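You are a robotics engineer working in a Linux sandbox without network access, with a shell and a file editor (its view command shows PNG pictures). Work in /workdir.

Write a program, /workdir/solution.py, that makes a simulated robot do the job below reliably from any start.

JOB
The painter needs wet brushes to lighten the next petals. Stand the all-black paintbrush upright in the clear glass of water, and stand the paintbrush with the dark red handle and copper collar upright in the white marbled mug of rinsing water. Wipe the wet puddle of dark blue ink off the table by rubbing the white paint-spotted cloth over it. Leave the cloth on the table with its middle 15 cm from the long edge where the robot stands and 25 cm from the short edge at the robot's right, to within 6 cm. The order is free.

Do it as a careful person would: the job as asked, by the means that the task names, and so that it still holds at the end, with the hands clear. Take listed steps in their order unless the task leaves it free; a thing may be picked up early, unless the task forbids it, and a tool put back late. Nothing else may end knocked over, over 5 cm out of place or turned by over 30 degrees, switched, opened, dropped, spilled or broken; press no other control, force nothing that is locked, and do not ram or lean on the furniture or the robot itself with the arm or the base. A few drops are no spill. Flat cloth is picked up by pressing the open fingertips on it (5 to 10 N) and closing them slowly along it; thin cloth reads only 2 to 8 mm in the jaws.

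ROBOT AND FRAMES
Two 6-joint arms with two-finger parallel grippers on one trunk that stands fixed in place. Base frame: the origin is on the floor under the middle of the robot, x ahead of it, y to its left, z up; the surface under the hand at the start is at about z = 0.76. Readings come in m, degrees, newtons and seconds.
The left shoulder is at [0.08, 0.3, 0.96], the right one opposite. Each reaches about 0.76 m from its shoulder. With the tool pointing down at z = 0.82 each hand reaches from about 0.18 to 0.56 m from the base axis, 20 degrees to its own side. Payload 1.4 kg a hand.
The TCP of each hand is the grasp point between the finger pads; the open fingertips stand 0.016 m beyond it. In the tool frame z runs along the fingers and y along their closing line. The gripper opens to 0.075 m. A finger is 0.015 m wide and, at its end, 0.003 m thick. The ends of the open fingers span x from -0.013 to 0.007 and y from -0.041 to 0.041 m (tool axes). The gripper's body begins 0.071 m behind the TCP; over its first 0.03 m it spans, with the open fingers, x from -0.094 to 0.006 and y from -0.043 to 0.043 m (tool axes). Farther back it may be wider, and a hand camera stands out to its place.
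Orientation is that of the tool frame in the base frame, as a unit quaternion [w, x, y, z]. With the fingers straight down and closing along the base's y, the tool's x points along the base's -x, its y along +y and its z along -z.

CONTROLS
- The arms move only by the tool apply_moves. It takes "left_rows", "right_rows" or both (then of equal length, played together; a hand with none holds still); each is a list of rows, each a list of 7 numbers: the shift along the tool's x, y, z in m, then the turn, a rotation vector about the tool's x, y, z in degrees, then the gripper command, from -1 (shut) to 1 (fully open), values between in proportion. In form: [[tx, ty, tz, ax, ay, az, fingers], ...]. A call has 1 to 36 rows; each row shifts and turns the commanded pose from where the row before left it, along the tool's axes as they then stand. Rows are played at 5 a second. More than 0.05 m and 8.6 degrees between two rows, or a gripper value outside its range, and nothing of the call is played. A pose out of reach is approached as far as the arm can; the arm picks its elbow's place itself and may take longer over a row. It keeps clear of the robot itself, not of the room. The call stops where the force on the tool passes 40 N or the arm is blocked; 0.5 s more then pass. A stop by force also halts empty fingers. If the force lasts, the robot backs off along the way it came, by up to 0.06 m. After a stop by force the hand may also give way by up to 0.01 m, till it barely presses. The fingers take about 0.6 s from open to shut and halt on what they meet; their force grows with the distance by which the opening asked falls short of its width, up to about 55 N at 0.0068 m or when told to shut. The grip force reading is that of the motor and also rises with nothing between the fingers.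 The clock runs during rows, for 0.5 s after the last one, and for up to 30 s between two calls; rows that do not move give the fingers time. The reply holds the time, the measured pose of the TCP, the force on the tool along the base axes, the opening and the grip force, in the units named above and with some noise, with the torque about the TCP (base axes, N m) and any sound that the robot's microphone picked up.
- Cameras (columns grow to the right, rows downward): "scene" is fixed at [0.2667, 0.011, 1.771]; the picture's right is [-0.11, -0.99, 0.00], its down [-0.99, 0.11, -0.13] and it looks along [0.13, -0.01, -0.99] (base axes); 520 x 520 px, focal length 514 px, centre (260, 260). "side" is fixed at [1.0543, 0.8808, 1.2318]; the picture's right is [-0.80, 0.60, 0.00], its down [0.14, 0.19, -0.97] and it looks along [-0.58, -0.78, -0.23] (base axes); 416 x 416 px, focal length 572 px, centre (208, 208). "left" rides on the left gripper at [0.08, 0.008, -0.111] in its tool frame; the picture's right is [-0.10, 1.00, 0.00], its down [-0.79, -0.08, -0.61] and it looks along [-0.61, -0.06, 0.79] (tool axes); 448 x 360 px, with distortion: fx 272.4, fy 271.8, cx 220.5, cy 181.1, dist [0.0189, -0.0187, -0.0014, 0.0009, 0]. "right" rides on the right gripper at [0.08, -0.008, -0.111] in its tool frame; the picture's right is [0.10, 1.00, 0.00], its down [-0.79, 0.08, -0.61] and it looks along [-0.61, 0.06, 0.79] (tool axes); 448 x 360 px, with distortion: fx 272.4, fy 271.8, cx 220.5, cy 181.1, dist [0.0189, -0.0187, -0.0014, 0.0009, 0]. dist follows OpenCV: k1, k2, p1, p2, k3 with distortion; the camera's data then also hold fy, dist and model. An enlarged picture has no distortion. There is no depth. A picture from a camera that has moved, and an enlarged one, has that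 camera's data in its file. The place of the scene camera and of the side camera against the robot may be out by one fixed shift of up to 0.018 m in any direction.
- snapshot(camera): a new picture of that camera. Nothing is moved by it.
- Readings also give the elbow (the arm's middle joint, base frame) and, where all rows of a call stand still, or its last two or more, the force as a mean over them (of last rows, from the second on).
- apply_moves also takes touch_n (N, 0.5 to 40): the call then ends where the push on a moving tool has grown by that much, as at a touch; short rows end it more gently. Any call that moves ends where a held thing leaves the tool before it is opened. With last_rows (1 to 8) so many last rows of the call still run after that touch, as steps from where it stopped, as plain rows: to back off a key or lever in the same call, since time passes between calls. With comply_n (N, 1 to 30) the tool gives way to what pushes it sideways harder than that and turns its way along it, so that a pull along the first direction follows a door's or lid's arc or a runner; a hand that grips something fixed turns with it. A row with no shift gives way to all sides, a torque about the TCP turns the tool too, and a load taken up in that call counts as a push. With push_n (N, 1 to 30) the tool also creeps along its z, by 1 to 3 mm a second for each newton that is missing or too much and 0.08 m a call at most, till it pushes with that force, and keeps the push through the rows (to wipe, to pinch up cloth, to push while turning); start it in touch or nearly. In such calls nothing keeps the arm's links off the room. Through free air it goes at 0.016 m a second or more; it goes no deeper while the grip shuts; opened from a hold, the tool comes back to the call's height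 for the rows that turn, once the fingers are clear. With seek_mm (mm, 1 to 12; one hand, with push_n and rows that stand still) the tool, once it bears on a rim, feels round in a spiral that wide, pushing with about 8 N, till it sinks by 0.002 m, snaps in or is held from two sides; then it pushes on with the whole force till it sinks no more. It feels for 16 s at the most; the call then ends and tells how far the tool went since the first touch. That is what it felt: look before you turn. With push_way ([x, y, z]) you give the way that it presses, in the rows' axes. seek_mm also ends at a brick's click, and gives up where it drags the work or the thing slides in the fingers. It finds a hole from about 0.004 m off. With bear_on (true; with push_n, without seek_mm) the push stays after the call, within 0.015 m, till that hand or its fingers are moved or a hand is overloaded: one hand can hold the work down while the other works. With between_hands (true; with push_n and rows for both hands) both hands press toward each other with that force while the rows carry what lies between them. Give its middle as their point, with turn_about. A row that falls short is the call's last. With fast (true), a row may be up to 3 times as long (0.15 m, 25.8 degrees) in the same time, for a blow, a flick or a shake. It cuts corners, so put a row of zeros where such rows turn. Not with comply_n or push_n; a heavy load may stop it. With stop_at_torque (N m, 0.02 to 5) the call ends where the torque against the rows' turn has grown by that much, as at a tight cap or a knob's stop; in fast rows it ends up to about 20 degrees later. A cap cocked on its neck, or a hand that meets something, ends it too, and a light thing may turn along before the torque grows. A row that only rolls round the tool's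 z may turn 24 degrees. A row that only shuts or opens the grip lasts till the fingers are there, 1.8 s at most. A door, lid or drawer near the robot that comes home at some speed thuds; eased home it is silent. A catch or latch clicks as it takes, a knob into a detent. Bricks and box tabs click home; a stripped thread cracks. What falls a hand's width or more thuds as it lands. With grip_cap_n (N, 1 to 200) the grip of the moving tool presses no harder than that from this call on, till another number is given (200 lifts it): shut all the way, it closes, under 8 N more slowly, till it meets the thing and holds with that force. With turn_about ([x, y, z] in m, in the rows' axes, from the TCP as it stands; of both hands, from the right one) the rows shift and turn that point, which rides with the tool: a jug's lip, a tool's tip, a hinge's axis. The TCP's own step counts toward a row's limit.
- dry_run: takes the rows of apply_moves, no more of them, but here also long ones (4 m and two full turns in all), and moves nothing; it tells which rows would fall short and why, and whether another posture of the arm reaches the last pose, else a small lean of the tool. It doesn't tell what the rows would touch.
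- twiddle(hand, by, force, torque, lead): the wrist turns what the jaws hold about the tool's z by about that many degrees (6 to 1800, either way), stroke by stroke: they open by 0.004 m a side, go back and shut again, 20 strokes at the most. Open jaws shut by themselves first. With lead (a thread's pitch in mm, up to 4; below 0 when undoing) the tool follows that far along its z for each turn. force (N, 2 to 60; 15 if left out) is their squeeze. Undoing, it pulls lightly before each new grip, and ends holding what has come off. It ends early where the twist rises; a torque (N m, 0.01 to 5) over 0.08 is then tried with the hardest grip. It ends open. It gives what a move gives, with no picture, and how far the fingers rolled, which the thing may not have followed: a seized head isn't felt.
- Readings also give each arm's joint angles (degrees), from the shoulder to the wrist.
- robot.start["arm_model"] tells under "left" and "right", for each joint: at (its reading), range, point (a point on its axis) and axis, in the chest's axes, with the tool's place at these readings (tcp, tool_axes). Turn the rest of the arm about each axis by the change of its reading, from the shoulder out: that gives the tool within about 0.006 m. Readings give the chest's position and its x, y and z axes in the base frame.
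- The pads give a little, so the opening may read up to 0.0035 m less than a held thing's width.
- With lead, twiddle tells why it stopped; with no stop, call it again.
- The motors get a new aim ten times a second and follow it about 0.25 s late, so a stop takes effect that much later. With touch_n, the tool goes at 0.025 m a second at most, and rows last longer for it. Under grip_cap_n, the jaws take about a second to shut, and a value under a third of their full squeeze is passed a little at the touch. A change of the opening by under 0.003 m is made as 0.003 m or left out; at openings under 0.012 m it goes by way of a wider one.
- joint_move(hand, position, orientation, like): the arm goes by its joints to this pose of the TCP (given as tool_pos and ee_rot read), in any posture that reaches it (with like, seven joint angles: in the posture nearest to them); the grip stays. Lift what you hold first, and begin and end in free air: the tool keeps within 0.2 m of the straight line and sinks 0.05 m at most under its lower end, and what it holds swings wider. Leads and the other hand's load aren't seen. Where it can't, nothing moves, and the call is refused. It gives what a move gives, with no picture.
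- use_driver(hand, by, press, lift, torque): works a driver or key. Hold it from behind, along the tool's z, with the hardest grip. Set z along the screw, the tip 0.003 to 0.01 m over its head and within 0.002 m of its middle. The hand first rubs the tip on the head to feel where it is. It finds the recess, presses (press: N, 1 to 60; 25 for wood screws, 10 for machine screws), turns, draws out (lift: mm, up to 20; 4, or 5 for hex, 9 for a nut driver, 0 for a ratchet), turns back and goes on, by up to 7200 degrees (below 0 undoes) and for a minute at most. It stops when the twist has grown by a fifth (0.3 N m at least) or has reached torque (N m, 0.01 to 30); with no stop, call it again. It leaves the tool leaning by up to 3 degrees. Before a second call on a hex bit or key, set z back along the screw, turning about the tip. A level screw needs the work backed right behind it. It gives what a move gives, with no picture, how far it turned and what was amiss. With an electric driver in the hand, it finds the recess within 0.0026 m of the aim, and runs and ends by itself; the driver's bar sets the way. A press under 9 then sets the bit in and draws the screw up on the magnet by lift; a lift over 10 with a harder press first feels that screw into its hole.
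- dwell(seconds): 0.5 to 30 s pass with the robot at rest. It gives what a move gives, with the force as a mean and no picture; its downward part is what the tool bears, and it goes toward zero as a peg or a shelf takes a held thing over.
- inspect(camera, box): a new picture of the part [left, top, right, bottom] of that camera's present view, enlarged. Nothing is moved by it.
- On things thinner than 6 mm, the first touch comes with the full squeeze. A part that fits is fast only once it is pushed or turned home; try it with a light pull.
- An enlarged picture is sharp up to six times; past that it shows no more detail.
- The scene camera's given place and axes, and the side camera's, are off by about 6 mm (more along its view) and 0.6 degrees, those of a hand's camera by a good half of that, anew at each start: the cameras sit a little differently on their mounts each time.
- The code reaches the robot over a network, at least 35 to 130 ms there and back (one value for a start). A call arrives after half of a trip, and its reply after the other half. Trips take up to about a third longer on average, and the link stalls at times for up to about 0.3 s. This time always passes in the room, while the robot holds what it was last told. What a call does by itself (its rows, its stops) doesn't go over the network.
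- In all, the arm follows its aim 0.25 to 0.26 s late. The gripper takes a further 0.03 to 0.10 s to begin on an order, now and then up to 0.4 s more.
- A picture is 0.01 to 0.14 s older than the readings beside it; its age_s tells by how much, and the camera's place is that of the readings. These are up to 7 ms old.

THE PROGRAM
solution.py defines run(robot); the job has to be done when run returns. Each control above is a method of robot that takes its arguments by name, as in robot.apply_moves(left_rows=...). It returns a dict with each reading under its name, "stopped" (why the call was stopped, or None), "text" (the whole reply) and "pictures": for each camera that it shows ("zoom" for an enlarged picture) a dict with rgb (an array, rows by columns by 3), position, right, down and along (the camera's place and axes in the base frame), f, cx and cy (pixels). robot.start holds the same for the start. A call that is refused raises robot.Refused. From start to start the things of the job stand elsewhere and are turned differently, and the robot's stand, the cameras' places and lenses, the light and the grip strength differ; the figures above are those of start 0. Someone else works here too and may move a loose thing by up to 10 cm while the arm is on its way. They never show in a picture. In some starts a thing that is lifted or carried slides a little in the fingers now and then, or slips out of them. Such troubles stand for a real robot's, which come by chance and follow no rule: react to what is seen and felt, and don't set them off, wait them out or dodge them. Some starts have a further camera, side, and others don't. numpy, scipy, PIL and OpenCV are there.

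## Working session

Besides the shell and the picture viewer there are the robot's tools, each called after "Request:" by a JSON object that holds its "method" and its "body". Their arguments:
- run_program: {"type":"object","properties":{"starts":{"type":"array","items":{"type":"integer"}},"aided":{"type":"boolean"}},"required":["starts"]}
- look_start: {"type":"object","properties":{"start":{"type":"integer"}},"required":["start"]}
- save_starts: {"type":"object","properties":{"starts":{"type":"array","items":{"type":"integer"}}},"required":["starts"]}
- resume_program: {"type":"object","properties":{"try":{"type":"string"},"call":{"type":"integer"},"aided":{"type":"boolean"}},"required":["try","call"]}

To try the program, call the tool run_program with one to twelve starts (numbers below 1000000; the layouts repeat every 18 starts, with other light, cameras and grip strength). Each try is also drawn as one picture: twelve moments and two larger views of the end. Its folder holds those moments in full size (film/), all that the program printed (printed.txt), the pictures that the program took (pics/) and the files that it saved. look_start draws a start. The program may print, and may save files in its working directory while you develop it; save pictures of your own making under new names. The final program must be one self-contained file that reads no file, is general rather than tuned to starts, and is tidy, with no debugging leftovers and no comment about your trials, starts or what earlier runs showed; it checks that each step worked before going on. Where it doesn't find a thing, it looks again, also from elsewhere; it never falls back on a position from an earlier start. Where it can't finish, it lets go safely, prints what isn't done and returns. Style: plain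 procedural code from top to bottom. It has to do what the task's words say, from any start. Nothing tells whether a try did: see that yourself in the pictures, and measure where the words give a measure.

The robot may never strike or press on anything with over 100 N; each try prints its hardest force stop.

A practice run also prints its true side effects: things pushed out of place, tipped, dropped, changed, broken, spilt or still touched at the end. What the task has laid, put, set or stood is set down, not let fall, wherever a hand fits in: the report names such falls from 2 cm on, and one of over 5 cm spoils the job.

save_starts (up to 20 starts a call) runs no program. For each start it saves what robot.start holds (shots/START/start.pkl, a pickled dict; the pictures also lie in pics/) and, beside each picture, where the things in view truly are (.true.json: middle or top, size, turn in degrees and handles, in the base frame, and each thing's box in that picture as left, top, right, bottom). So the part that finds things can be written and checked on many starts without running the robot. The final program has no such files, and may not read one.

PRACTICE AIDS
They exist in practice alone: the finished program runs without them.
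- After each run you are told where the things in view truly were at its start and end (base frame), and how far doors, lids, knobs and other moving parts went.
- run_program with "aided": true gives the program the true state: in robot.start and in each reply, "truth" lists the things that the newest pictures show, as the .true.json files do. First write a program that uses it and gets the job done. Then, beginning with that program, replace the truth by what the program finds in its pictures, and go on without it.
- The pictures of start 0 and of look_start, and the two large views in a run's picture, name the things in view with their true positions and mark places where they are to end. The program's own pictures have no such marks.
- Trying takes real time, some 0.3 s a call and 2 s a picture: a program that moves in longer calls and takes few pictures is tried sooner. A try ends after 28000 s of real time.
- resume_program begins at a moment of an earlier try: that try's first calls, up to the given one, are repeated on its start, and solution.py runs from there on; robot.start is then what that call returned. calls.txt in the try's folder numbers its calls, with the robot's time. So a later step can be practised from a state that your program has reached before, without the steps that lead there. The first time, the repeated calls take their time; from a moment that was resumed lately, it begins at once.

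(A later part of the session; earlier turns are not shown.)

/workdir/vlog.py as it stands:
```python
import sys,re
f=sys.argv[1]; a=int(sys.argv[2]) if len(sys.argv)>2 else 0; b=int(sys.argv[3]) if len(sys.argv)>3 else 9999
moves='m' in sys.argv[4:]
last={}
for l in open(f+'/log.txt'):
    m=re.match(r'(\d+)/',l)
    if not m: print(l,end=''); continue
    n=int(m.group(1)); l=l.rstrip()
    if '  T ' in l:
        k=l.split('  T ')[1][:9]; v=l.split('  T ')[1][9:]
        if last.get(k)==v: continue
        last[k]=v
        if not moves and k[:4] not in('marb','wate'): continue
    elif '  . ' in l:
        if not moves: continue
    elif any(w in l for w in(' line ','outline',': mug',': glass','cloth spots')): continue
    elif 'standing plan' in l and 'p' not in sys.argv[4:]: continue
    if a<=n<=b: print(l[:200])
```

```bash
cd /workdir && python3 vlog.py runs/028_start271828 132 150 m | cut -c1-170 | grep -v "T dark\|T water\|T blot\|T marb"; echo; python3 vlog.py runs/028_start271828 54 68 m p | cut -c1-170 | grep -v "T black\|T water\|T blot"; echo; python3 vlog.py runs/028_start15 84 112 m | cut -c1-190 | grep -v "T dark\|T water\|T black\|T marb"; ls runs/028_start271828/pics | grep png | tr '\n' ' ' | cut -c400-1100
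```

```text
132/283.8:   . r 5 () [0.305 0.142 0.881] (-0.7 -2 -3.1) 0.0077 [69 54 0 52 74 101 -105]
132/283.8:   T black rou (0.357 0.127 0.855) -96 92
132/285.4: FORCED DROP
133/285.4:   . r 1 () [0.305 0.143 0.885] (-0.5 -1.5 -1.9) 0.0227 [70 54 0 51 74 101 -104]
133/285.4:   T black rou (0.356 0.117 0.765) 85 90
134/286.4:   . r 3 () [0.305 0.144 0.885] (2.2 5.5 -0.2) 0 [70 54 0 51 74 101 -105]
134/286.4:   T black rou (0.356 0.116 0.765) 84 90
134/288.4: PRINT the brush slipped out of the fingers
136/289.5:   . r 3 () [0.304 0.144 0.886] (0.8 -1.4 -1.6) 0.0488 [70 54 0 51 74 101 -105]
137/291.1:   . r 1 () [0.305 0.143 0.918] (-2.8 -8.2 -2.1) 0.0488 [70 54 0 43 82 101 -105]
138/291.9:   . r 36 () [0.324 -0.516 0.985] (5 -3.3 1) 0.0747 [-36 18 0 81 74 92 -19]
139/299.8:   . r 8 () [0.215 -0.566 0.99] (1.9 -3 0.6) 0.0747 [-60 11 0 90 72 90 0]
140/302.0: JOB black
141/302.0: pick plan black [0.277 0.132 0.764] -6 0 3.09 right -6 12 0.05 put_in_cup
142/302.0:   . r 36 () [0.435 -0.0251 0.907] (-2.8 -3 0.2) 0.0747 [45 40 0 69 65 100 -86]
143/312.2:   . r 8 () [0.315 0.126 0.866] (-3.5 -8.2 -0.9) 0.0747 [68 48 0 65 64 102 -106]
144/314.5: handle 0.974 ([0.005128 0.01052 0] -6 0.00632 0.008)
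145/314.5:   . r 3 () [0.328 0.137 0.802] (-0.1 0.6 0) 0.0395 [67 56 0 65 55 102 -108]
146/315.9: handle 0.975 ([-0.02806 0.0009378 0] -6 0.009413 0.008)
146/315.9: PRINT the black brush isn't where it was seen
148/317.1:   . r 3 () [0.329 0.141 0.802] (-0.4 1.4 0.7) 0.0485 [67 57 0 64 55 102 -108]
149/318.5:   . r 5 () [0.33 0.139 0.926] (-3.8 -9.9 -2.6) 0.0485 [67 54 0 41 82 102 -108]
150/320.1:   . r 36 () [0.322 -0.522 0.986] (5.8 -3.6 2.3) 0.075 [-37 19 0 81 74 92 -20]

54/110.5:   . r 1 () [0.466 0.073 0.801] (-0.1 -1 -0.6) 0.0375 [50 69 0 41 66 102 -108]
55/111.3:   . r 14 (push_n) [0.472 0.0764 0.785] (-6.7 -5.8 5.4) 0.0375 [50 70 0 43 62 102 -109]
56/114.8:   . r 8 (grip_cap_n) [0.475 0.076 0.786] (-1.1 0.9 3.1) 0.0053 [50 70 0 43 61 102 -109]
56/114.8:   T dark red  (0.515 0.052 0.764) -113 89
57/119.1:   . r 3 (grip_cap_n) [0.476 0.078 0.786] (0.2 1.8 3.6) 0.0047 [50 70 0 43 61 102 -109]
57/119.1:   T dark red  (0.516 0.055 0.764) -113 89
57/120.3: hold {name:red end:[-0.05549 -9.94e-19 0.001342] way:[0.978 1.852e-17 0.208]} 0.0047
58/120.3:   . r 5 () [0.459 0.0794 0.868] (-0.2 -1.8 1.3) 0.0047 [51 74 0 16 87 101 -108]
58/120.3:   T dark red  (0.5 0.055 0.844) -111 90
59/121.9:   T dark red  (0.485 0.037 0.868) -111 90
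60/123.0:   . r 1 () [0.449 0.0774 0.911] (-3.6 -4.6 0.1) 0.0047 [52 67 0 20 88 101 -107]
60/123.0:   T dark red  (0.49 0.054 0.889) -112 90
60/123.8: standing plan right 13.7 1.8 0 -65 210 0.12 0.632 0.03835
61/123.8:   . r 29 () [0.641 -0.123 1] (-3.1 -0.5 -1.2) 0.0047 [14 30 0 89 -11 81 8]
61/123.8:   T dark red  (0.644 -0.118 0.955) 167 166
62/130.4: cup [-0.001 -0.001 0]
62/130.4: held 0.905 0.892 0.981 0.009823 0.101 -2.082e-17 3 -0.001422
62/130.4: offsets [0.001436 -0.0004198 0] [-0.0001977 -0.005476 -1.11e-16]
62/130.4: hover 4 [16.8 59 38.8 5.13 83.5 9.68]
63/130.4:   . r 1 () [0.644 -0.122 1.01] (-0.2 0.7 -4) 0.0047 [14 30 0 88 -10 81 9]
63/130.4:   T dark red  (0.647 -0.117 0.964) 167 165
64/131.7:   . r 6 () [0.741 -0.0683 1.05] (-14.6 -4.5 -2.8) 0.0047 [16 58 0 36 6 83 10]
64/131.7:   T dark red  (0.751 -0.066 0.999) 168 169
65/133.5:   . r 2 () [0.742 -0.0674 1.02] (4.9 0.9 0.7) 0.0047 [17 59 0 39 6 84 10]
65/133.5:   T dark red  (0.75 -0.065 0.974) 167 168
66/134.5: still 0.678 3.42e+05 0.953
67/134.5:   . r 10 () [0.741 -0.0538 0.917] (-11.2 -3.3 3) 0.0047 [18 65 0 50 -9 85 10]
67/134.5:   T dark red  (0.748 -0.054 0.867) 167 166
67/134.5:   T marbled m (0.73 -0.052 0.807) -32 0
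68/137.2:   . r 1 () [0.74 -0.0534 0.909] (-13.1 -6 0.2) 0.0047 [18 65 0 50 -9 85 10]
68/137.2:   T dark red  (0.746 -0.053 0.859) 167 166

87/152.7: standing red 0.998 0.05486 342 0 33
89/152.7: JOB ink
89/152.7: cloth [0.307 -0.268 0.76] right 0.68 180
91/152.7:   . r 22 () [0.306 -0.268 0.884] (2 -0.7 0.4) 0.0749 [6 9 0 117 54 90 6]
92/162.0:   . r 3 () [0.309 -0.267 0.806] (0.6 -1.9 2.5) 0.0749 [6 18 0 127 35 90 6]
93/163.2: still 0.47 1.39e+06 0.765
94/163.2:   . r 12 (push_n) [0.308 -0.267 0.779] (-1.4 -0.9 7) 0.0749 [6 22 0 129 28 90 6]
95/166.2:   . r 14 (push_n grip_cap_n) [0.308 -0.264 0.78] (0 -0.4 1.4) 0.0114 [6 22 0 128 29 89 6] stopped in row 11 (right hand): the held thing left the tool; the commanded pose is now th
95/166.2:   T blotting  (0.312 -0.269 0.767) None None
95/171.1: PRINT the right arm stopped: stopped in row 11 (right hand): the held thing left the tool; the commanded pose is now the measured one
96/171.1:   T blotting  (0.313 -0.269 0.767) None None
97/172.1:   . r 3 () [0.308 -0.265 0.78] (-0.5 0.4 2.5) 0.0484 [6 22 0 128 29 89 6]
97/172.1:   T blotting  (0.313 -0.269 0.765) None None
98/173.5:   . r 5 () [0.305 -0.264 0.903] (-0.8 0.3 -2.8) 0.0486 [6 7 0 115 58 89 7]
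98/173.5:   T blotting  (0.312 -0.267 0.764) None None
99/175.0:   . r 22 () [0.217 -0.565 0.995] (0.2 1.6 -1.5) 0.0749 [-60 10 0 90 72 90 0]
102/180.1: JOB ink
102/180.1: cloth [0.306 -0.263 0.76] right 0.729 180
104/180.1:   . r 22 () [0.306 -0.266 0.89] (-0.1 -1.5 0.5) 0.0749 [7 8 0 117 55 90 7]
105/187.4:   . r 3 () [0.309 -0.263 0.806] (1.2 -1.3 1.8) 0.0749 [7 18 0 127 35 90 7]
106/188.6: still 0.477 1.37e+06 0.773
107/188.6:   . r 12 (push_n) [0.309 -0.263 0.778] (-0.7 -0.7 7.5) 0.0749 [7 22 0 128 28 90 7]
108/191.6:   . r 14 (push_n grip_cap_n) [0.309 -0.261 0.778] (-1.6 0.2 8.3) 0.0086 [7 23 0 128 28 89 7]
108/191.6:   T blotting  (0.311 -0.265 0.768) None None
108/201.7: pinch 0.0086
109/201.7:   . r 1 () [0.305 -0.263 0.782] (0.6 -1.2 -1.3) 0.0083 [8 22 0 128 30 90 7]
109/201.7:   T blotting  (0.308 -0.267 0.769) None None
110/202.5:   . r 1 () [0.307 -0.262 0.791] (-0.9 -0.2 -3.1) 0.0083 [8 21 0 127 32 90 8]
110/202.5:   T blotting  (0.31 -0.266 0.772) None None
111/203.2:   . r 9 () [0.312 -0.129 0.795] (-2.7 -2.7 0.3) 0.0083 [30 28 0 115 36 90 30]
111/203.2:   T blotting  (0.314 -0.141 0.774) None None
112/205.6:   . r 6 (push_n) [0.316 -0.127 0.783] (0.3 0.2 4.6) 0.0083 [30 30 0 115 34 90 30]
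112/205.6:   T blotting  (0.316 -0.141 0.769) None None
png 144_zoom.png 145_zoom.png 148_right.png 151_right.png 167_scene.png 168_zoom.png 171_right.png 173_right.png 180_scene.png 181_zoom.png 184_right.png 186_right.png 193_scene.png 194_zoom.png 197_right.png 199_right.png 206_scene.png 207_zoom.png 210_right.png 212_right.png 219_scene.png 220_zoom.png 223_right.png 225_right.png 232_scene.png 233_zoom.png 234_zoom.png 235_zoom.png 236_zoom.png 237_zoom.png 
```

View /workdir/runs/028_start999983/film.png

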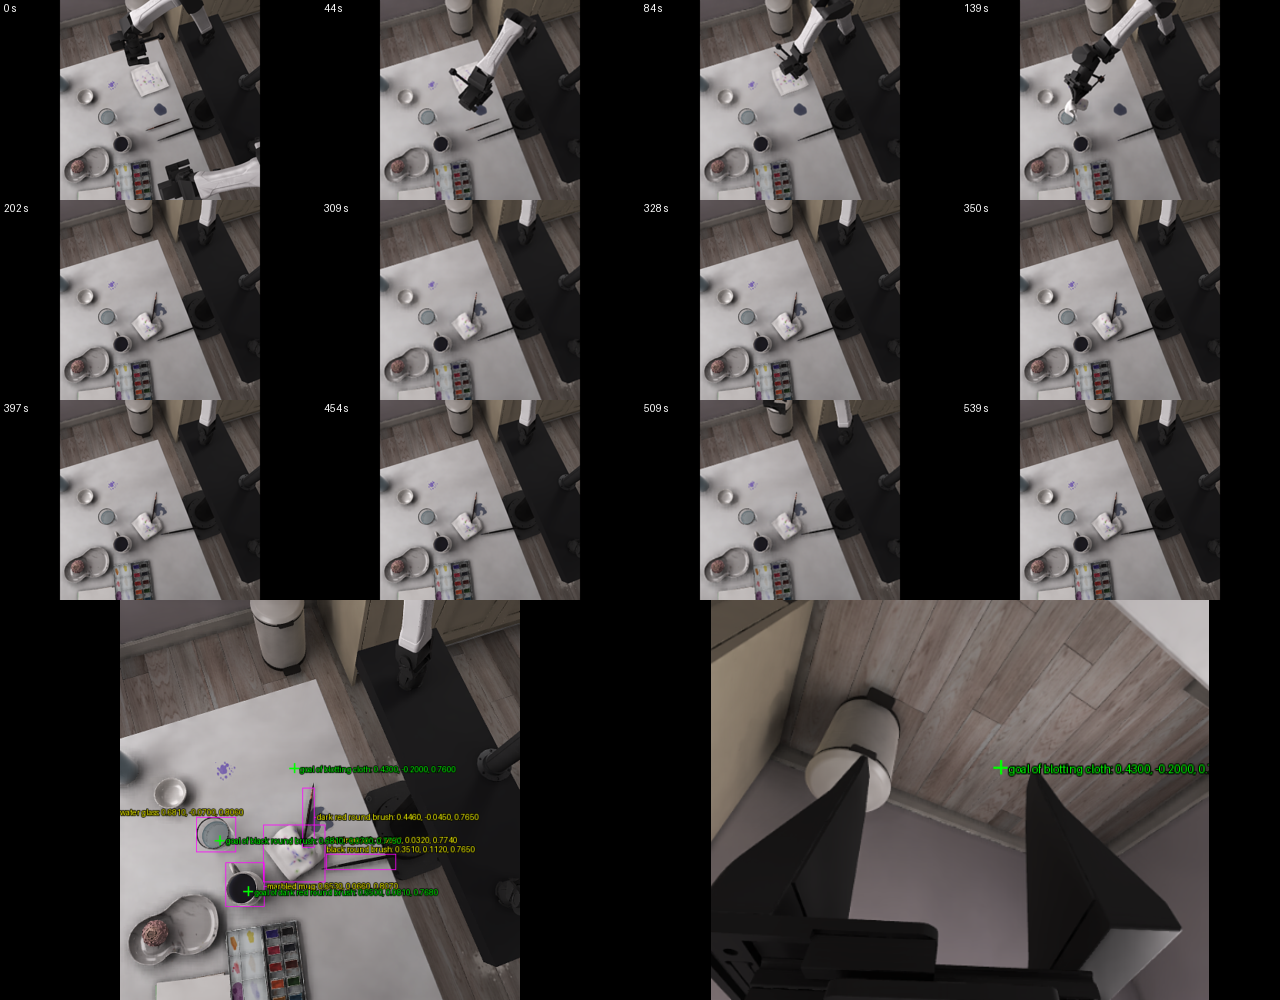

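```bash
cd /workdir && wc -l src/*.py && cat src/a_head.py && cat src/d_job.py
```

```text
   90 src/a_head.py
  378 src/b_see.py
  273 src/c_move.py
  486 src/d_job.py
   35 src/z_dev.py
 1262 total
"""Stand two paintbrushes in their cups, wipe up the ink and leave the cloth at its place."""
import itertools

import cv2
import numpy as np
from scipy import ndimage
from scipy.spatial.transform import Rotation

AHEAD, LEFT, UP = np.eye(3)
TABLE = 0.76
LYING = TABLE + 0.004
MAP_STEP = 0.002

# A brush's length includes its bristles; "firm" is the part that bears on a cup's floor.
BRUSHES = {
    "red": {"length": 0.198, "firm": 0.177, "cup": "mug"},
    "black": {"length": 0.206, "firm": 0.200, "cup": "glass"},
}
# "mouth" and "bulk" are radii; "rest" is the lean, in degrees, at which the brush lies against the rim.
CUPS = {
    "mug": {"rim": TABLE + 0.095, "floor": TABLE + 0.007, "mouth": 0.035, "bulk": 0.07, "rest": 33},
    "glass": {"rim": TABLE + 0.092, "floor": TABLE + 0.015, "mouth": 0.039, "bulk": 0.042, "rest": 40},
}
CLOTH_FROM_FRONT, CLOTH_FROM_RIGHT = 0.15, 0.25

SIDE = {"right": -1, "left": 1}
UPPER_ARM, FOREARM, WRIST, HAND_LENGTH, HAND_OFFSET = 0.264, 0.2522, 0.0738, 0.1665, 0.044
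JOINT_ZERO = np.array([0, 0, 13.75, -13.75, 90, 0])
JOINT_MIN = np.array([-148, -88, 26, -88, 2, -118])
JOINT_MAX = np.array([173, 118, 175, 88, 178, 118])
PARKED = np.array([-60, 10, 90, 72, 90, 0])
# Balls (x, y, z, radius in the tool frame) that cover fingers, gripper body, wrist and hand camera.
HAND_BALLS = np.array([
    [-0.003, 0, -0.003, 0.02], [-0.02, 0.02, -0.045, 0.028], [-0.02, -0.02, -0.045, 0.028],
    [-0.02, 0.025, -0.088, 0.033], [-0.02, -0.025, -0.088, 0.033], [-0.07, 0.025, -0.088, 0.033],
    [-0.07, -0.025, -0.088, 0.033], [-0.044, 0, -0.13, 0.04], [-0.05, 0, -0.175, 0.05],
    [0.035, 0, -0.115, 0.02], [0.08, 0, -0.115, 0.025]])
PLATFORM_FRONT, PLATFORM_TOP = 0.16, 0.87
FINGERTIP = np.array([-0.003, 0, 0.0125])
# Ways to take a brush: distance from the handle's end, and how far the fingers tip toward the tool's x.
USUAL_GRASP = (0.05, 12)
GRASPS = [(from_end, pitch) for from_end in (0.05, 0.065, 0.08) for pitch in (24, 12, 0, -12, -28)]
RELEASE_LEAN = 12

# What is known of the robot and the table at present.
now = {}


class Setback(Exception):
    """A step didn't work; it is to be tried anew after a fresh look."""


def norm(v):
    return np.linalg.norm(v, axis=-1)


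def unit(v):
    return v / norm(v)[..., None]


def at_height(point, z):
    return point * [1, 1, 0] + z * UP


def turn(axis, degrees):
    vector = np.radians(degrees)[..., None] * axis
    return Rotation.from_rotvec(vector.reshape(-1, 3)).as_matrix().reshape(vector.shape + (3,))


def heading(degrees):
    a = np.radians(degrees)
    return np.stack([np.cos(a), np.sin(a), 0 * a], -1)


def bearing(v):
    return np.degrees(np.arctan2(v[..., 1], v[..., 0]))


def ramp(value, zero, one):
    return np.clip((value - zero) / (one - zero), 0, 1)


def peak(score):
    return np.unravel_index(np.argmax(score), score.shape)


def combinations(*choices):
    return np.array(list(itertools.product(*choices)), float).T


# ---------------------------------------------------------------- the table as a whole

def shaft_of(name, end, way):
    return end + np.linspace(0, BRUSHES[name]["length"], 21)[:, None] * way


def find_lying_brush(pic, name):
    """The handle's end and direction of the brush, if it lies on the table and doesn't come out of a cup."""
    mouths = [along_view(pic, now["cups"][BRUSHES[other]["cup"]], LYING * UP) for other in now["released"]]
    for middle, way in dark_lines(pic, 6):
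        brush = read_brush(look(pic["camera"], middle, 0.16), middle, way)
        if brush and brush[0] == name and all(norm(shaft_of(*brush) - mouth).min() > 0.04 for mouth in mouths):
            return brush[1:]
    return None


def find_brush_in_cup(pic, name):
    cup = BRUSHES[name]["cup"]
    if cup not in now["cups"]:
        return None
    close = look(pic["camera"], now["cups"][cup], 0.15)
    rim = find_cup(close, cup, now["cups"][cup])
    return None if rim is None else find_standing_brush(close, name, rim)


def move_cup(name, rim):
    """Note where a cup stands now; a brush in it goes along."""
    for brush in now["standing"]:
        if BRUSHES[brush]["cup"] == name:
            now["standing"][brush] += rim - now["cups"][name]
    now["cups"][name] = rim


def survey():
    """With both arms out of the way, see where the cups stand and where the table is bare."""
    for hand in SIDE:
        park(hand)
    pic = look("scene")
    for hand in SIDE:
        pic = without_arm(pic, hand)
    now["whole"]["scene"], now["eye"], now["bare"] = pic, pic["position"], bare_table(pic)
    for name in CUPS:
        rim = search(find_cup, name)
        if rim is not None:
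            move_cup(name, rim)


def locate_puddle():
    """Find the puddle, and line the scene camera up with the hand by it."""
    puddle = search(find_puddle)
    if puddle is None:
        raise Setback("the puddle isn't found")
    pic = look_down_at(puddle.mean(0), 0.07)
    near = pic and find_puddle(pic)
    if near is not None and norm(near.mean(0) - puddle.mean(0)) < 0.05:
        now["scene_shift"] = near.mean(0) - puddle.mean(0)
        DEBUG("shift", now["scene_shift"], len(puddle), len(near))
    now["puddle"] = puddle + now["scene_shift"]
    now["keep_free"].append(now["puddle"].mean(0))


def locate_cloth_place():
    """Measure the cloth's place off the table's front and right edges."""
    inside = np.array([0.42, -0.2, TABLE])
    front, right = search(find_edge, inside, -AHEAD), search(find_edge, inside, -LEFT)
    DEBUG("edges", front, right)
    if front is None or right is None:
        raise Setback("the table's edges aren't found")
    normals = np.array([front[1][:2], right[1][:2]])
    distances = [front[0] @ front[1] - CLOTH_FROM_FRONT, right[0] @ right[1] - CLOTH_FROM_RIGHT]
    now["cloth_place"] = np.append(np.linalg.solve(normals, distances), TABLE)
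    now["keep_free"].append(now["cloth_place"])
    DEBUG("place", now["cloth_place"])


# ---------------------------------------------------------------- brushes

def plan_grasp(hand, ends, ways, grasp=USUAL_GRASP, backward=False):
    """Cost and tool axes of the cheapest turn of the hand for taking each lying brush.

    The bristles point along the tool's x, as standing the brush up needs, or backward along it.
    """
    from_end, pitch = grasp
    skews = np.arange(-18, 19, 3)
    R = tool_down(bearing(ways)[:, None] + skews + 180 * backward, pitch)
    P = (ends + from_end * ways)[:, None] - R @ FINGERTIP
    cost = (skews / 5) ** 2 + abs(pitch - USUAL_GRASP[1]) / 4 + 100 * (from_end - USUAL_GRASP[0])
    cost = cost + strain(hand, joints_for(hand, P, R), at_table=True)
    cost += strain(hand, joints_for(hand, P - 0.09 * R[..., 2], R))
    return cost.min(1), R[np.arange(len(R)), cost.argmin(1)]


def hold_of(name, R, way, from_end):
    """How the brush lies in the tool frame once the jaws have lined it up."""
    level = unit(at_height(R[:, 0], 0))
    inside = R.T @ level * np.sign(level @ way)
    return {"name": name, "end": FINGERTIP - from_end * inside, "way": inside}


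def plan_hover(hand, R, tip, place):
    """Cost and tool axes for holding the bristles at a place; the handle tips back to spare a stretched arm."""
    tilts = np.arange(0, 17, 4.0)
    tipped = turn(heading(bearing(place - shoulder(hand)) - 90), tilts) @ R[:, None]
    cost = strain(hand, joints_for(hand, place - tipped @ tip, tipped)) + tilts / 6
    return cost.min(1), tipped[np.arange(len(R)), cost.argmin(1)]


def plan_standing(hand, hold):
    """Cheapest way to stand the held brush up: (cost, tool axes, bristles' place for a last look)."""
    brush = BRUSHES[hold["name"]]
    cup, rim = CUPS[brush["cup"]], now["cups"][brush["cup"]]
    swings, sides = combinations(range(-75, 76, 15), (-110, -90, -65, -35, 0, 35, 65, 90, 110))
    facing = bearing(rim - shoulder(hand)) + swings
    upright = np.array([np.cross(hold["way"], [0, -1, 0]), [0, 1, 0], -hold["way"]]) * [[-1], [1], [1]]
    R = turn(heading(facing + sides + 90), RELEASE_LEAN) @ turn(UP, facing) @ upright
    axis, foot = -R @ hold["way"], R @ (hold["end"] + brush["firm"] * hold["way"])
    deep = at_height(rim, cup["floor"]) - 0.045 * at_height(axis, 0) - foot
    joints = joints_for(hand, deep, R)
    cost = strain(hand, joints) + strain(hand, joints_for(hand, deep - 0.07 * R[..., 2], R))
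    cost += 2 * plan_hover(hand, R, hold["end"] + brush["firm"] * hold["way"], rim + 0.04 * UP)[0]
    cost += 6 * hidden(hand, joints, rim + cup["mouth"] * heading(np.arange(0, 360, 30.0))).mean(-1)
    cost += np.abs(swings) / 40 + np.abs(np.abs(sides) - 90) / 60

    rest = np.radians(cup["rest"])
    for stray in (-40, 0, 40):
        resting = heading(facing + sides + stray) * np.sin(rest) + UP * np.cos(rest)
        top = at_height(rim + 0.12 * at_height(resting, 0) / np.sin(rest), TABLE)
        cost += ramp(norm(np.cross(resting, unit(now["eye"] - rim))), 0.5, 0.2)
        for other in [middle for middle in now["cups"].values() if middle is not rim] + now["keep_free"]:
            cost += 3 * ramp(norm(top - at_height(other, TABLE)), 0.2, 0.05)

    bearings, distances = combinations(range(0, 360, 30), (0.085, 0.12, 0.16))
    spots = rim + 0.035 * UP + distances[:, None] * heading(bearings)
    joints = joints_for(hand, spots - foot[:, None], R[:, None])
    shaft = spots[:, None] + np.array([-0.02, 0.02, 0.06])[:, None] * axis[:, None, None]
    slant = norm(np.cross(axis[:, None], unit(now["eye"] - spots)))
    behind = room_at(along_view(now["whole"]["scene"], shaft, TABLE * UP)).min(-1)
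    view = 10 * hidden(hand, joints, shaft).mean(-1) + 15 * ramp(slant, 0.5, 0.15) + 12 * ramp(behind, 0.035, 0)
    view += 6 * hidden(hand, joints, rim + cup["mouth"] * heading(np.arange(0, 360, 60.0))).mean(-1)
    view += strain(hand, joints, hold) + 15 * distances
    pose, spot = peak(-(cost[:, None] + view))
    DEBUG("standing plan", hand, cost[pose], view[pose, spot], swings[pose], sides[pose], bearings[spot], distances[spot], slant[pose, spot], behind[pose, spot])
    return cost[pose] + view[pose, spot], R[pose], spots[spot]


def plan_pick(name, end, way):
    """Cheapest way to take the brush: (cost, hand, tool axes, grip's distance from the end, what follows)."""
    grasps = []
    for hand, grasp, backward in itertools.product(SIDE, GRASPS, (False, True)):
        (cost,), (R,) = plan_grasp(hand, end[None], way[None], grasp, backward)
        grasps.append((cost + 4 * (hand == "left"), hand, R, grasp[0], backward))
    grasps.sort(key=lambda option: option[0])
    best = (grasps[0][0] + (90 if name in now["relaid"] else 45), *grasps[0][1:4], lay_brush_down)
    for cost, hand, R, from_end, backward in grasps:
        if cost < best[0] and not backward:
            cost += plan_standing(hand, hold_of(name, R, way, from_end))[0]
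            if cost < best[0]:
                best = (cost, hand, R, from_end, put_in_cup)
    DEBUG("pick plan", name, end, bearing(way), grasps[0][0], best[0], best[1], bearing(best[2][:, 0]), np.degrees(np.arcsin(best[2][2, 0])), best[3], best[4].__name__)
    return best


def pick_brush(hand, name, end, way, R, from_end):
    """Come down on the handle, guided by the hand camera, and lift the brush."""
    def above(height):
        return end + from_end * way - R @ FINGERTIP - height * R[:, 2]

    travel(hand, joints_for(hand, above(0.09), R), grip=1)
    for within in (0.028, 0.012):
        handle = find_handle(look(hand), end, way, within)
        if handle is None:
            raise Setback(f"the {name} brush isn't where it was seen")
        end, way = handle
        reach(hand, above(0.025), R, 0.006, grip=0)
    stay(hand, 14, push_n=3)
    stay(hand, 8, grip=-1, grip_cap_n=6)
    stay(hand, 3, grip_cap_n=30)
    if not 0.002 < opening(hand) < 0.013:
        raise Setback(f"the jaws didn't close on the {name} brush")
    P, closed = tool(hand)
    now["hold"][hand] = hold_of(name, R, way, (P + closed @ FINGERTIP - end) @ way)
    DEBUG("hold", now["hold"][hand], opening(hand))
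    reach(hand, P - 0.12 * R[:, 2], R, 0.025)
    check_hold(hand)
    offsets = work_grid(LYING, MAP_STEP) - (end + 0.1 * way)
    now["bare"] |= (np.abs(offsets @ way) < 0.12) & (np.abs(offsets @ np.cross(UP, way)) < 0.018)


def check_hold(hand):
    if opening(hand) < 0.002:
        raise Setback("the brush slipped out of the fingers")


def plan_laying(hand, hold):
    """Tool pose that lays the held brush on bare table, so that it is easy to take up for standing."""
    xs, ys, yaws = combinations(np.arange(0.24, 0.43, 0.03), np.arange(-0.24, 0.25, 0.02), range(-180, 180, 10))
    ends, ways = np.stack([xs, ys, LYING + 0 * xs], -1), heading(yaws)
    stretches = ends[:, None] + np.linspace(0, 0.2, 9)[:, None] * ways[:, None]
    pitch = np.degrees(np.arctan(hold["way"][2] / hold["way"][0]))
    R = tool_down(yaws + 180 * (hold["way"][0] < 0), pitch)
    P = ends - R @ hold["end"]
    cost = 100 * ramp(room_at(stretches).min(-1), 0.05, 0) ** 2 + 10 * norm(P - tool(hand)[0])
    cost += strain(hand, joints_for(hand, P, R), hold, at_table=True)
    cost += strain(hand, joints_for(hand, P - 0.07 * R[..., 2], R))
    for other in now["keep_free"]:
        cost += 8 * ramp(norm(stretches - other).min(-1), 0.14, 0.08)
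    best = np.argsort(cost)[:600]
    best = best[np.argmin(cost[best] + np.minimum(plan_grasp("right", ends[best], ways[best])[0], 40))]
    DEBUG("lay", ends[best], yaws[best], cost[best], room_at(stretches[best]).min(), plan_grasp("right", ends[best][None], ways[best][None])[0])
    return P[best], R[best]


def lay_brush_down(hand):
    P, R = plan_laying(hand, now["hold"][hand])
    travel(hand, joints_for(hand, P - 0.07 * R[:, 2], R))
    reach(hand, P - 0.02 * R[:, 2], R)
    stay(hand, 12, push_n=2)
    stay(hand, 3, grip=0)
    now["relaid"].add(now["hold"].pop(hand)["name"])
    reach(hand, P - 0.07 * R[:, 2], R, 0.025)


def lower_into_cup(hand):
    """Measure the held brush beside its cup and lower it in; False if the cup turns out to be moved."""
    hold = now["hold"][hand]
    brush = BRUSHES[hold["name"]]
    name, planned = brush["cup"], now["cups"][brush["cup"]]
    _, R, spot = plan_standing(hand, hold)
    foot, tip = (hold["end"] + brush[part] * hold["way"] for part in ("firm", "length"))
    travel(hand, joints_for(hand, spot - R @ foot, R))
    check_hold(hand)
    pic = look("scene", (spot + 2 * planned) / 3, 0.2)
    before = without_arm(pic, hand)
    rim = find_cup(before, name, planned, 0.125)
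    DEBUG("cup", None if rim is None else rim - planned)
    if rim is None:
        raise Setback(f"the {name} isn't where it was seen")
    move_cup(name, rim)
    if norm(rim - planned) > 0.025:
        return False
    P, axes = tool(hand)
    expected = np.array([P + axes @ FINGERTIP, P + axes @ tip])
    seen = find_held_brush(pic, *expected)
    if seen is None:
        raise Setback(f"the {hold['name']} brush isn't seen in the hand")
    grip_off, tip_off = seen - expected
    DEBUG("offsets", grip_off, tip_off)

    mouth = rim + 0.03 * UP - tip_off
    _, (tipped,) = plan_hover(hand, R[None], tip, mouth)
    hover = mouth - tipped @ tip
    DEBUG("hover", np.degrees(Rotation.from_matrix(tipped @ R.T).magnitude()), joints_for(hand, hover, tipped))
    deep = at_height(rim, CUPS[name]["floor"] + 0.02) + 0.045 * at_height(R @ hold["way"], 0) - R @ foot
    deep -= 0.65 * tip_off + 0.35 * grip_off
    follow(hand, [(at_height(P, (mouth - R @ tip)[2]), R)])
    for place, axes, step in ((hover, tipped, 0.02), (deep, R, 0.012)):
        reach(hand, place, axes, 0.006, step=step)
        check_hold(hand)
        if not still_there(before, without_arm(look("scene", rim, 0.1), hand), rim, 0.05):
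            reach(hand, hover + 0.01 * UP, tipped, 0.015)
            return False
    return True


def put_in_cup(hand):
    """Lower the held brush to its cup's floor and let it lean against the rim."""
    hold = now["hold"][hand]
    if not any(lower_into_cup(hand) for _ in range(3)):
        raise Setback(f"the {hold['name']} brush didn't get into its cup")
    R = tool(hand)[1]
    stay(hand, 16, push_n=1.5, push_way=hold["way"].tolist())
    # Take the push off the soft joints, or the hand would sink onto the rim as it opens.
    touch = tool(hand)[0][2]
    for _ in range(6):
        if tool(hand)[0][2] < touch + 0.001:
            lift_a_little(hand, 0.007)
    stay(hand, 1, grip=-0.55)
    for grip in (-0.3, 0, 0.4, 0.8):
        lift_a_little(hand, 0.004, grip)
    del now["hold"][hand]
    cup = BRUSHES[hold["name"]]["cup"]
    lean = unit(at_height(-R @ hold["way"], 0))
    resting = lean * np.tan(np.radians(CUPS[cup]["rest"])) + UP
    now["standing"][hold["name"]] = now["cups"][cup] + CUPS[cup]["mouth"] * lean + np.outer([0.02, 0.04, 0.06], resting)
    now["released"].add(hold["name"])
    P = tool(hand)[0]
    follow(hand, [(P - 0.07 * R[:, 2], R), (P - 0.1 * R[:, 2] + 0.1 * UP, R)], step=0.02)


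def stand_brush(name):
    """Bring the brush into its cup, or first to a better place if no hand can do that from where it lies."""
    if BRUSHES[name]["cup"] not in now["cups"]:
        raise Setback(f"the {BRUSHES[name]['cup']} isn't found")
    brush = search(find_lying_brush, name)
    if brush is None:
        raise Setback(f"the {name} brush isn't found")
    end, way = brush
    cost, hand, R, from_end, put = plan_pick(name, end, way)
    if cost > 110:
        raise Setback(f"the {name} brush lies out of reach")
    pick_brush(hand, name, end, way, R, from_end)
    put(hand)


def brush_stands(name):
    """Whether the released brush is seen in its cup, and not on the table."""
    if name not in now["released"]:
        return False
    pic = now["whole"]["scene"]
    now["standing"].pop(name, None)
    if find_lying_brush(pic, name) is not None:
        now["released"].discard(name)
        return False
    points = search(find_brush_in_cup, name)
    if points is not None:
        now["standing"][name] = points
    return points is not None


# ---------------------------------------------------------------- cloth

def rubbing_strokes(ink, start):
    """Back-and-forth strokes over the ink that come from the start's side and end there."""
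    middle = ink.mean(0)
    way = unit(at_height(middle - start, 0))
    across = np.cross(UP, way)
    length, width = np.abs((ink - middle) @ way).max() + 0.02, np.abs((ink - middle) @ across).max() * 0.6
    return [middle + along * length * way + lane * width * across for lane in (0, 1, -1, 0) for along in (-1, 1, -1)]


def use_cloth(ink=None):
    """Pinch the cloth at its middle, rub it over the ink if there is any, and leave it at its place."""
    cloth = search(find_cloth)
    if cloth is None:
        raise Setback("the cloth isn't found")
    place = cloth if now["cloth_place"] is None else now["cloth_place"]
    strokes = [] if ink is None else rubbing_strokes(ink, cloth)
    z = TABLE + 0.018
    corners = at_height(np.array([cloth, *strokes, place]), z)
    path = np.linspace(corners[:-1], corners[1:], 5).reshape(-1, 1, 3)
    yaws = np.arange(0, 360, 15.0)
    options = []
    for hand in SIDE:
        joints = joints_for(hand, path, tool_down(yaws))
        cost = strain(hand, joints, at_table=True).max(0) + 2 * np.abs(np.sin(np.radians(yaws))) + 3 * (hand == "left")
        options.append((cost.min(), hand, tool_down(yaws[cost.argmin()])))
    cost, hand, R = min(options, key=lambda option: option[0])
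    DEBUG("cloth", cloth, hand, cost, bearing(R[:, 0]))
    if cost > 60:
        raise Setback("the cloth can't be used from where it lies")

    before = look("scene", cloth, 0.16)
    travel(hand, joints_for(hand, corners[0] + 0.11 * UP, R), grip=1)
    reach(hand, corners[0] + 0.025 * UP, R)
    if not still_there(before, without_arm(look("scene", cloth, 0.16), hand), cloth, 0.11):
        raise Setback("the cloth isn't where it was seen")
    stay(hand, 12, push_n=6)
    stay(hand, 14, grip=np.linspace(0.85, -1.15, 14).clip(-1), push_n=6, grip_cap_n=200)
    DEBUG("pinch", opening(hand))
    if opening(hand) < 0.0015:
        raise Setback("the jaws didn't get the cloth")
    reach(hand, at_height(tool(hand)[0], z + 0.015), R, 0.01)
    if strokes:
        reach(hand, corners[1] + 0.012 * UP, R, 0.012, step=0.015)
        stay(hand, 6, push_n=4)
        height = tool(hand)[0][2]
        follow(hand, [(at_height(point, height), R) for point in strokes[1:]], step=0.01, push_n=4)
        reach(hand, at_height(tool(hand)[0], z + 0.015), R, 0.015)
    reach(hand, corners[-1] + 0.01 * UP, R, 0.01, step=0.015)
    if opening(hand) < 0.0015:
        raise Setback("the cloth slipped out of the fingers")
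    follow(hand, [(corners[-1] + 0.003 * UP, R)])
    now["cloth"] = place
    stay(hand, 5, grip=np.linspace(-0.6, 1, 5))
    rise(hand)


def remaining_ink():
    return ink_left(look("scene", now["puddle"].mean(0), 0.11), now["puddle"])


def cloth_lies_right():
    cloth = search(find_cloth)
    DEBUG("cloth check", None if cloth is None else cloth - now["cloth_place"])
    return cloth is not None and norm(cloth - now["cloth_place"]) < 0.03


# ---------------------------------------------------------------- the job

JOBS = {
    "puddle": "finding the puddle",
    "cloth_place": "finding the cloth's place",
    "red": "standing the red brush in the mug",
    "ink": "wiping the ink off the table",
    "cloth": "leaving the cloth at its place",
    "black": "standing the black brush in the glass",
}
NEEDS = {"ink": "puddle", "cloth": "cloth_place"}
MOST_TRIES = 6


def recover():
    """Get clear of whatever the hands were at, lay down a brush that is still held, and park the arms."""
    now["reply"] = now["robot"].dwell(seconds=0.5)
    for hand in SIDE:
        if np.abs(posture(hand) - PARKED).max() > 8:
            if hand not in now["hold"] or opening(hand) < 0.002:
                now["hold"].pop(hand, None)
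                stay(hand, 3, grip=max(now["grip"][hand], 0.3))
            rise(hand)
            if hand in now["hold"]:
                lay_brush_down(hand)
            park(hand)


def is_done(job):
    if job in BRUSHES:
        return brush_stands(job)
    if job == "ink":
        return now["puddle"] is not None and len(remaining_ink()) == 0
    if job == "cloth":
        return now["cloth_place"] is not None and cloth_lies_right()
    return now[job] is not None


def do(job):
    if job == "puddle":
        locate_puddle()
    elif job == "cloth_place":
        locate_cloth_place()
    elif job in BRUSHES:
        stand_brush(job)
    else:
        use_cloth(now["puddle"] if job == "ink" else None)


def in_cloths_way(name):
    brush = find_lying_brush(now["whole"]["scene"], name)
    return brush is not None and any(norm(shaft_of(name, *brush) - place).min() < 0.135 for place in now["keep_free"])


def next_job(done, tries):
    """The first part that is still to be done; when none is, the finished ones are looked at once more."""
    for job in sorted(JOBS, key=lambda job: job in done):
        if is_done(job):
            done.add(job)
            continue
        done.discard(job)
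        if tries[job] >= MOST_TRIES or (job in NEEDS and NEEDS[job] not in done):
            continue
        if job in NEEDS and tries["black"] < MOST_TRIES and in_cloths_way("black"):
            return "black"
        return job
    return None


def run(robot):
    now.update(
        robot=robot,
        reply=robot.start,  # the newest readings
        grip={"right": 1, "left": 1},  # each gripper's last command
        hold={},  # for a hand that holds a brush: its name, end and direction in the tool frame
        whole={},  # each camera's newest whole picture
        scene_shift=np.zeros(3),  # correction to the scene camera's given place
        cups={},  # the middle of each cup's rim
        standing={},  # points along each brush that sticks out of its cup
        released=set(),  # brushes let go in their cups
        relaid=set(),  # brushes laid back on the table
        keep_free=[],  # places on the table where the cloth has to get
        puddle=None, cloth=None, cloth_place=None)
    tries, done = dict.fromkeys(JOBS, 0), set()
    for _ in range(MOST_TRIES * len(JOBS) + 10):
        try:
            recover()
            survey()
            job = next_job(done, tries)
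            if job is None:
                break
            tries[job] += 1
            DEBUG("JOB", job)
            do(job)
        except (Setback, robot.Refused) as trouble:
            print(trouble)
    for job in JOBS:
        if job not in done:
            print("Not done:", JOBS[job])
```

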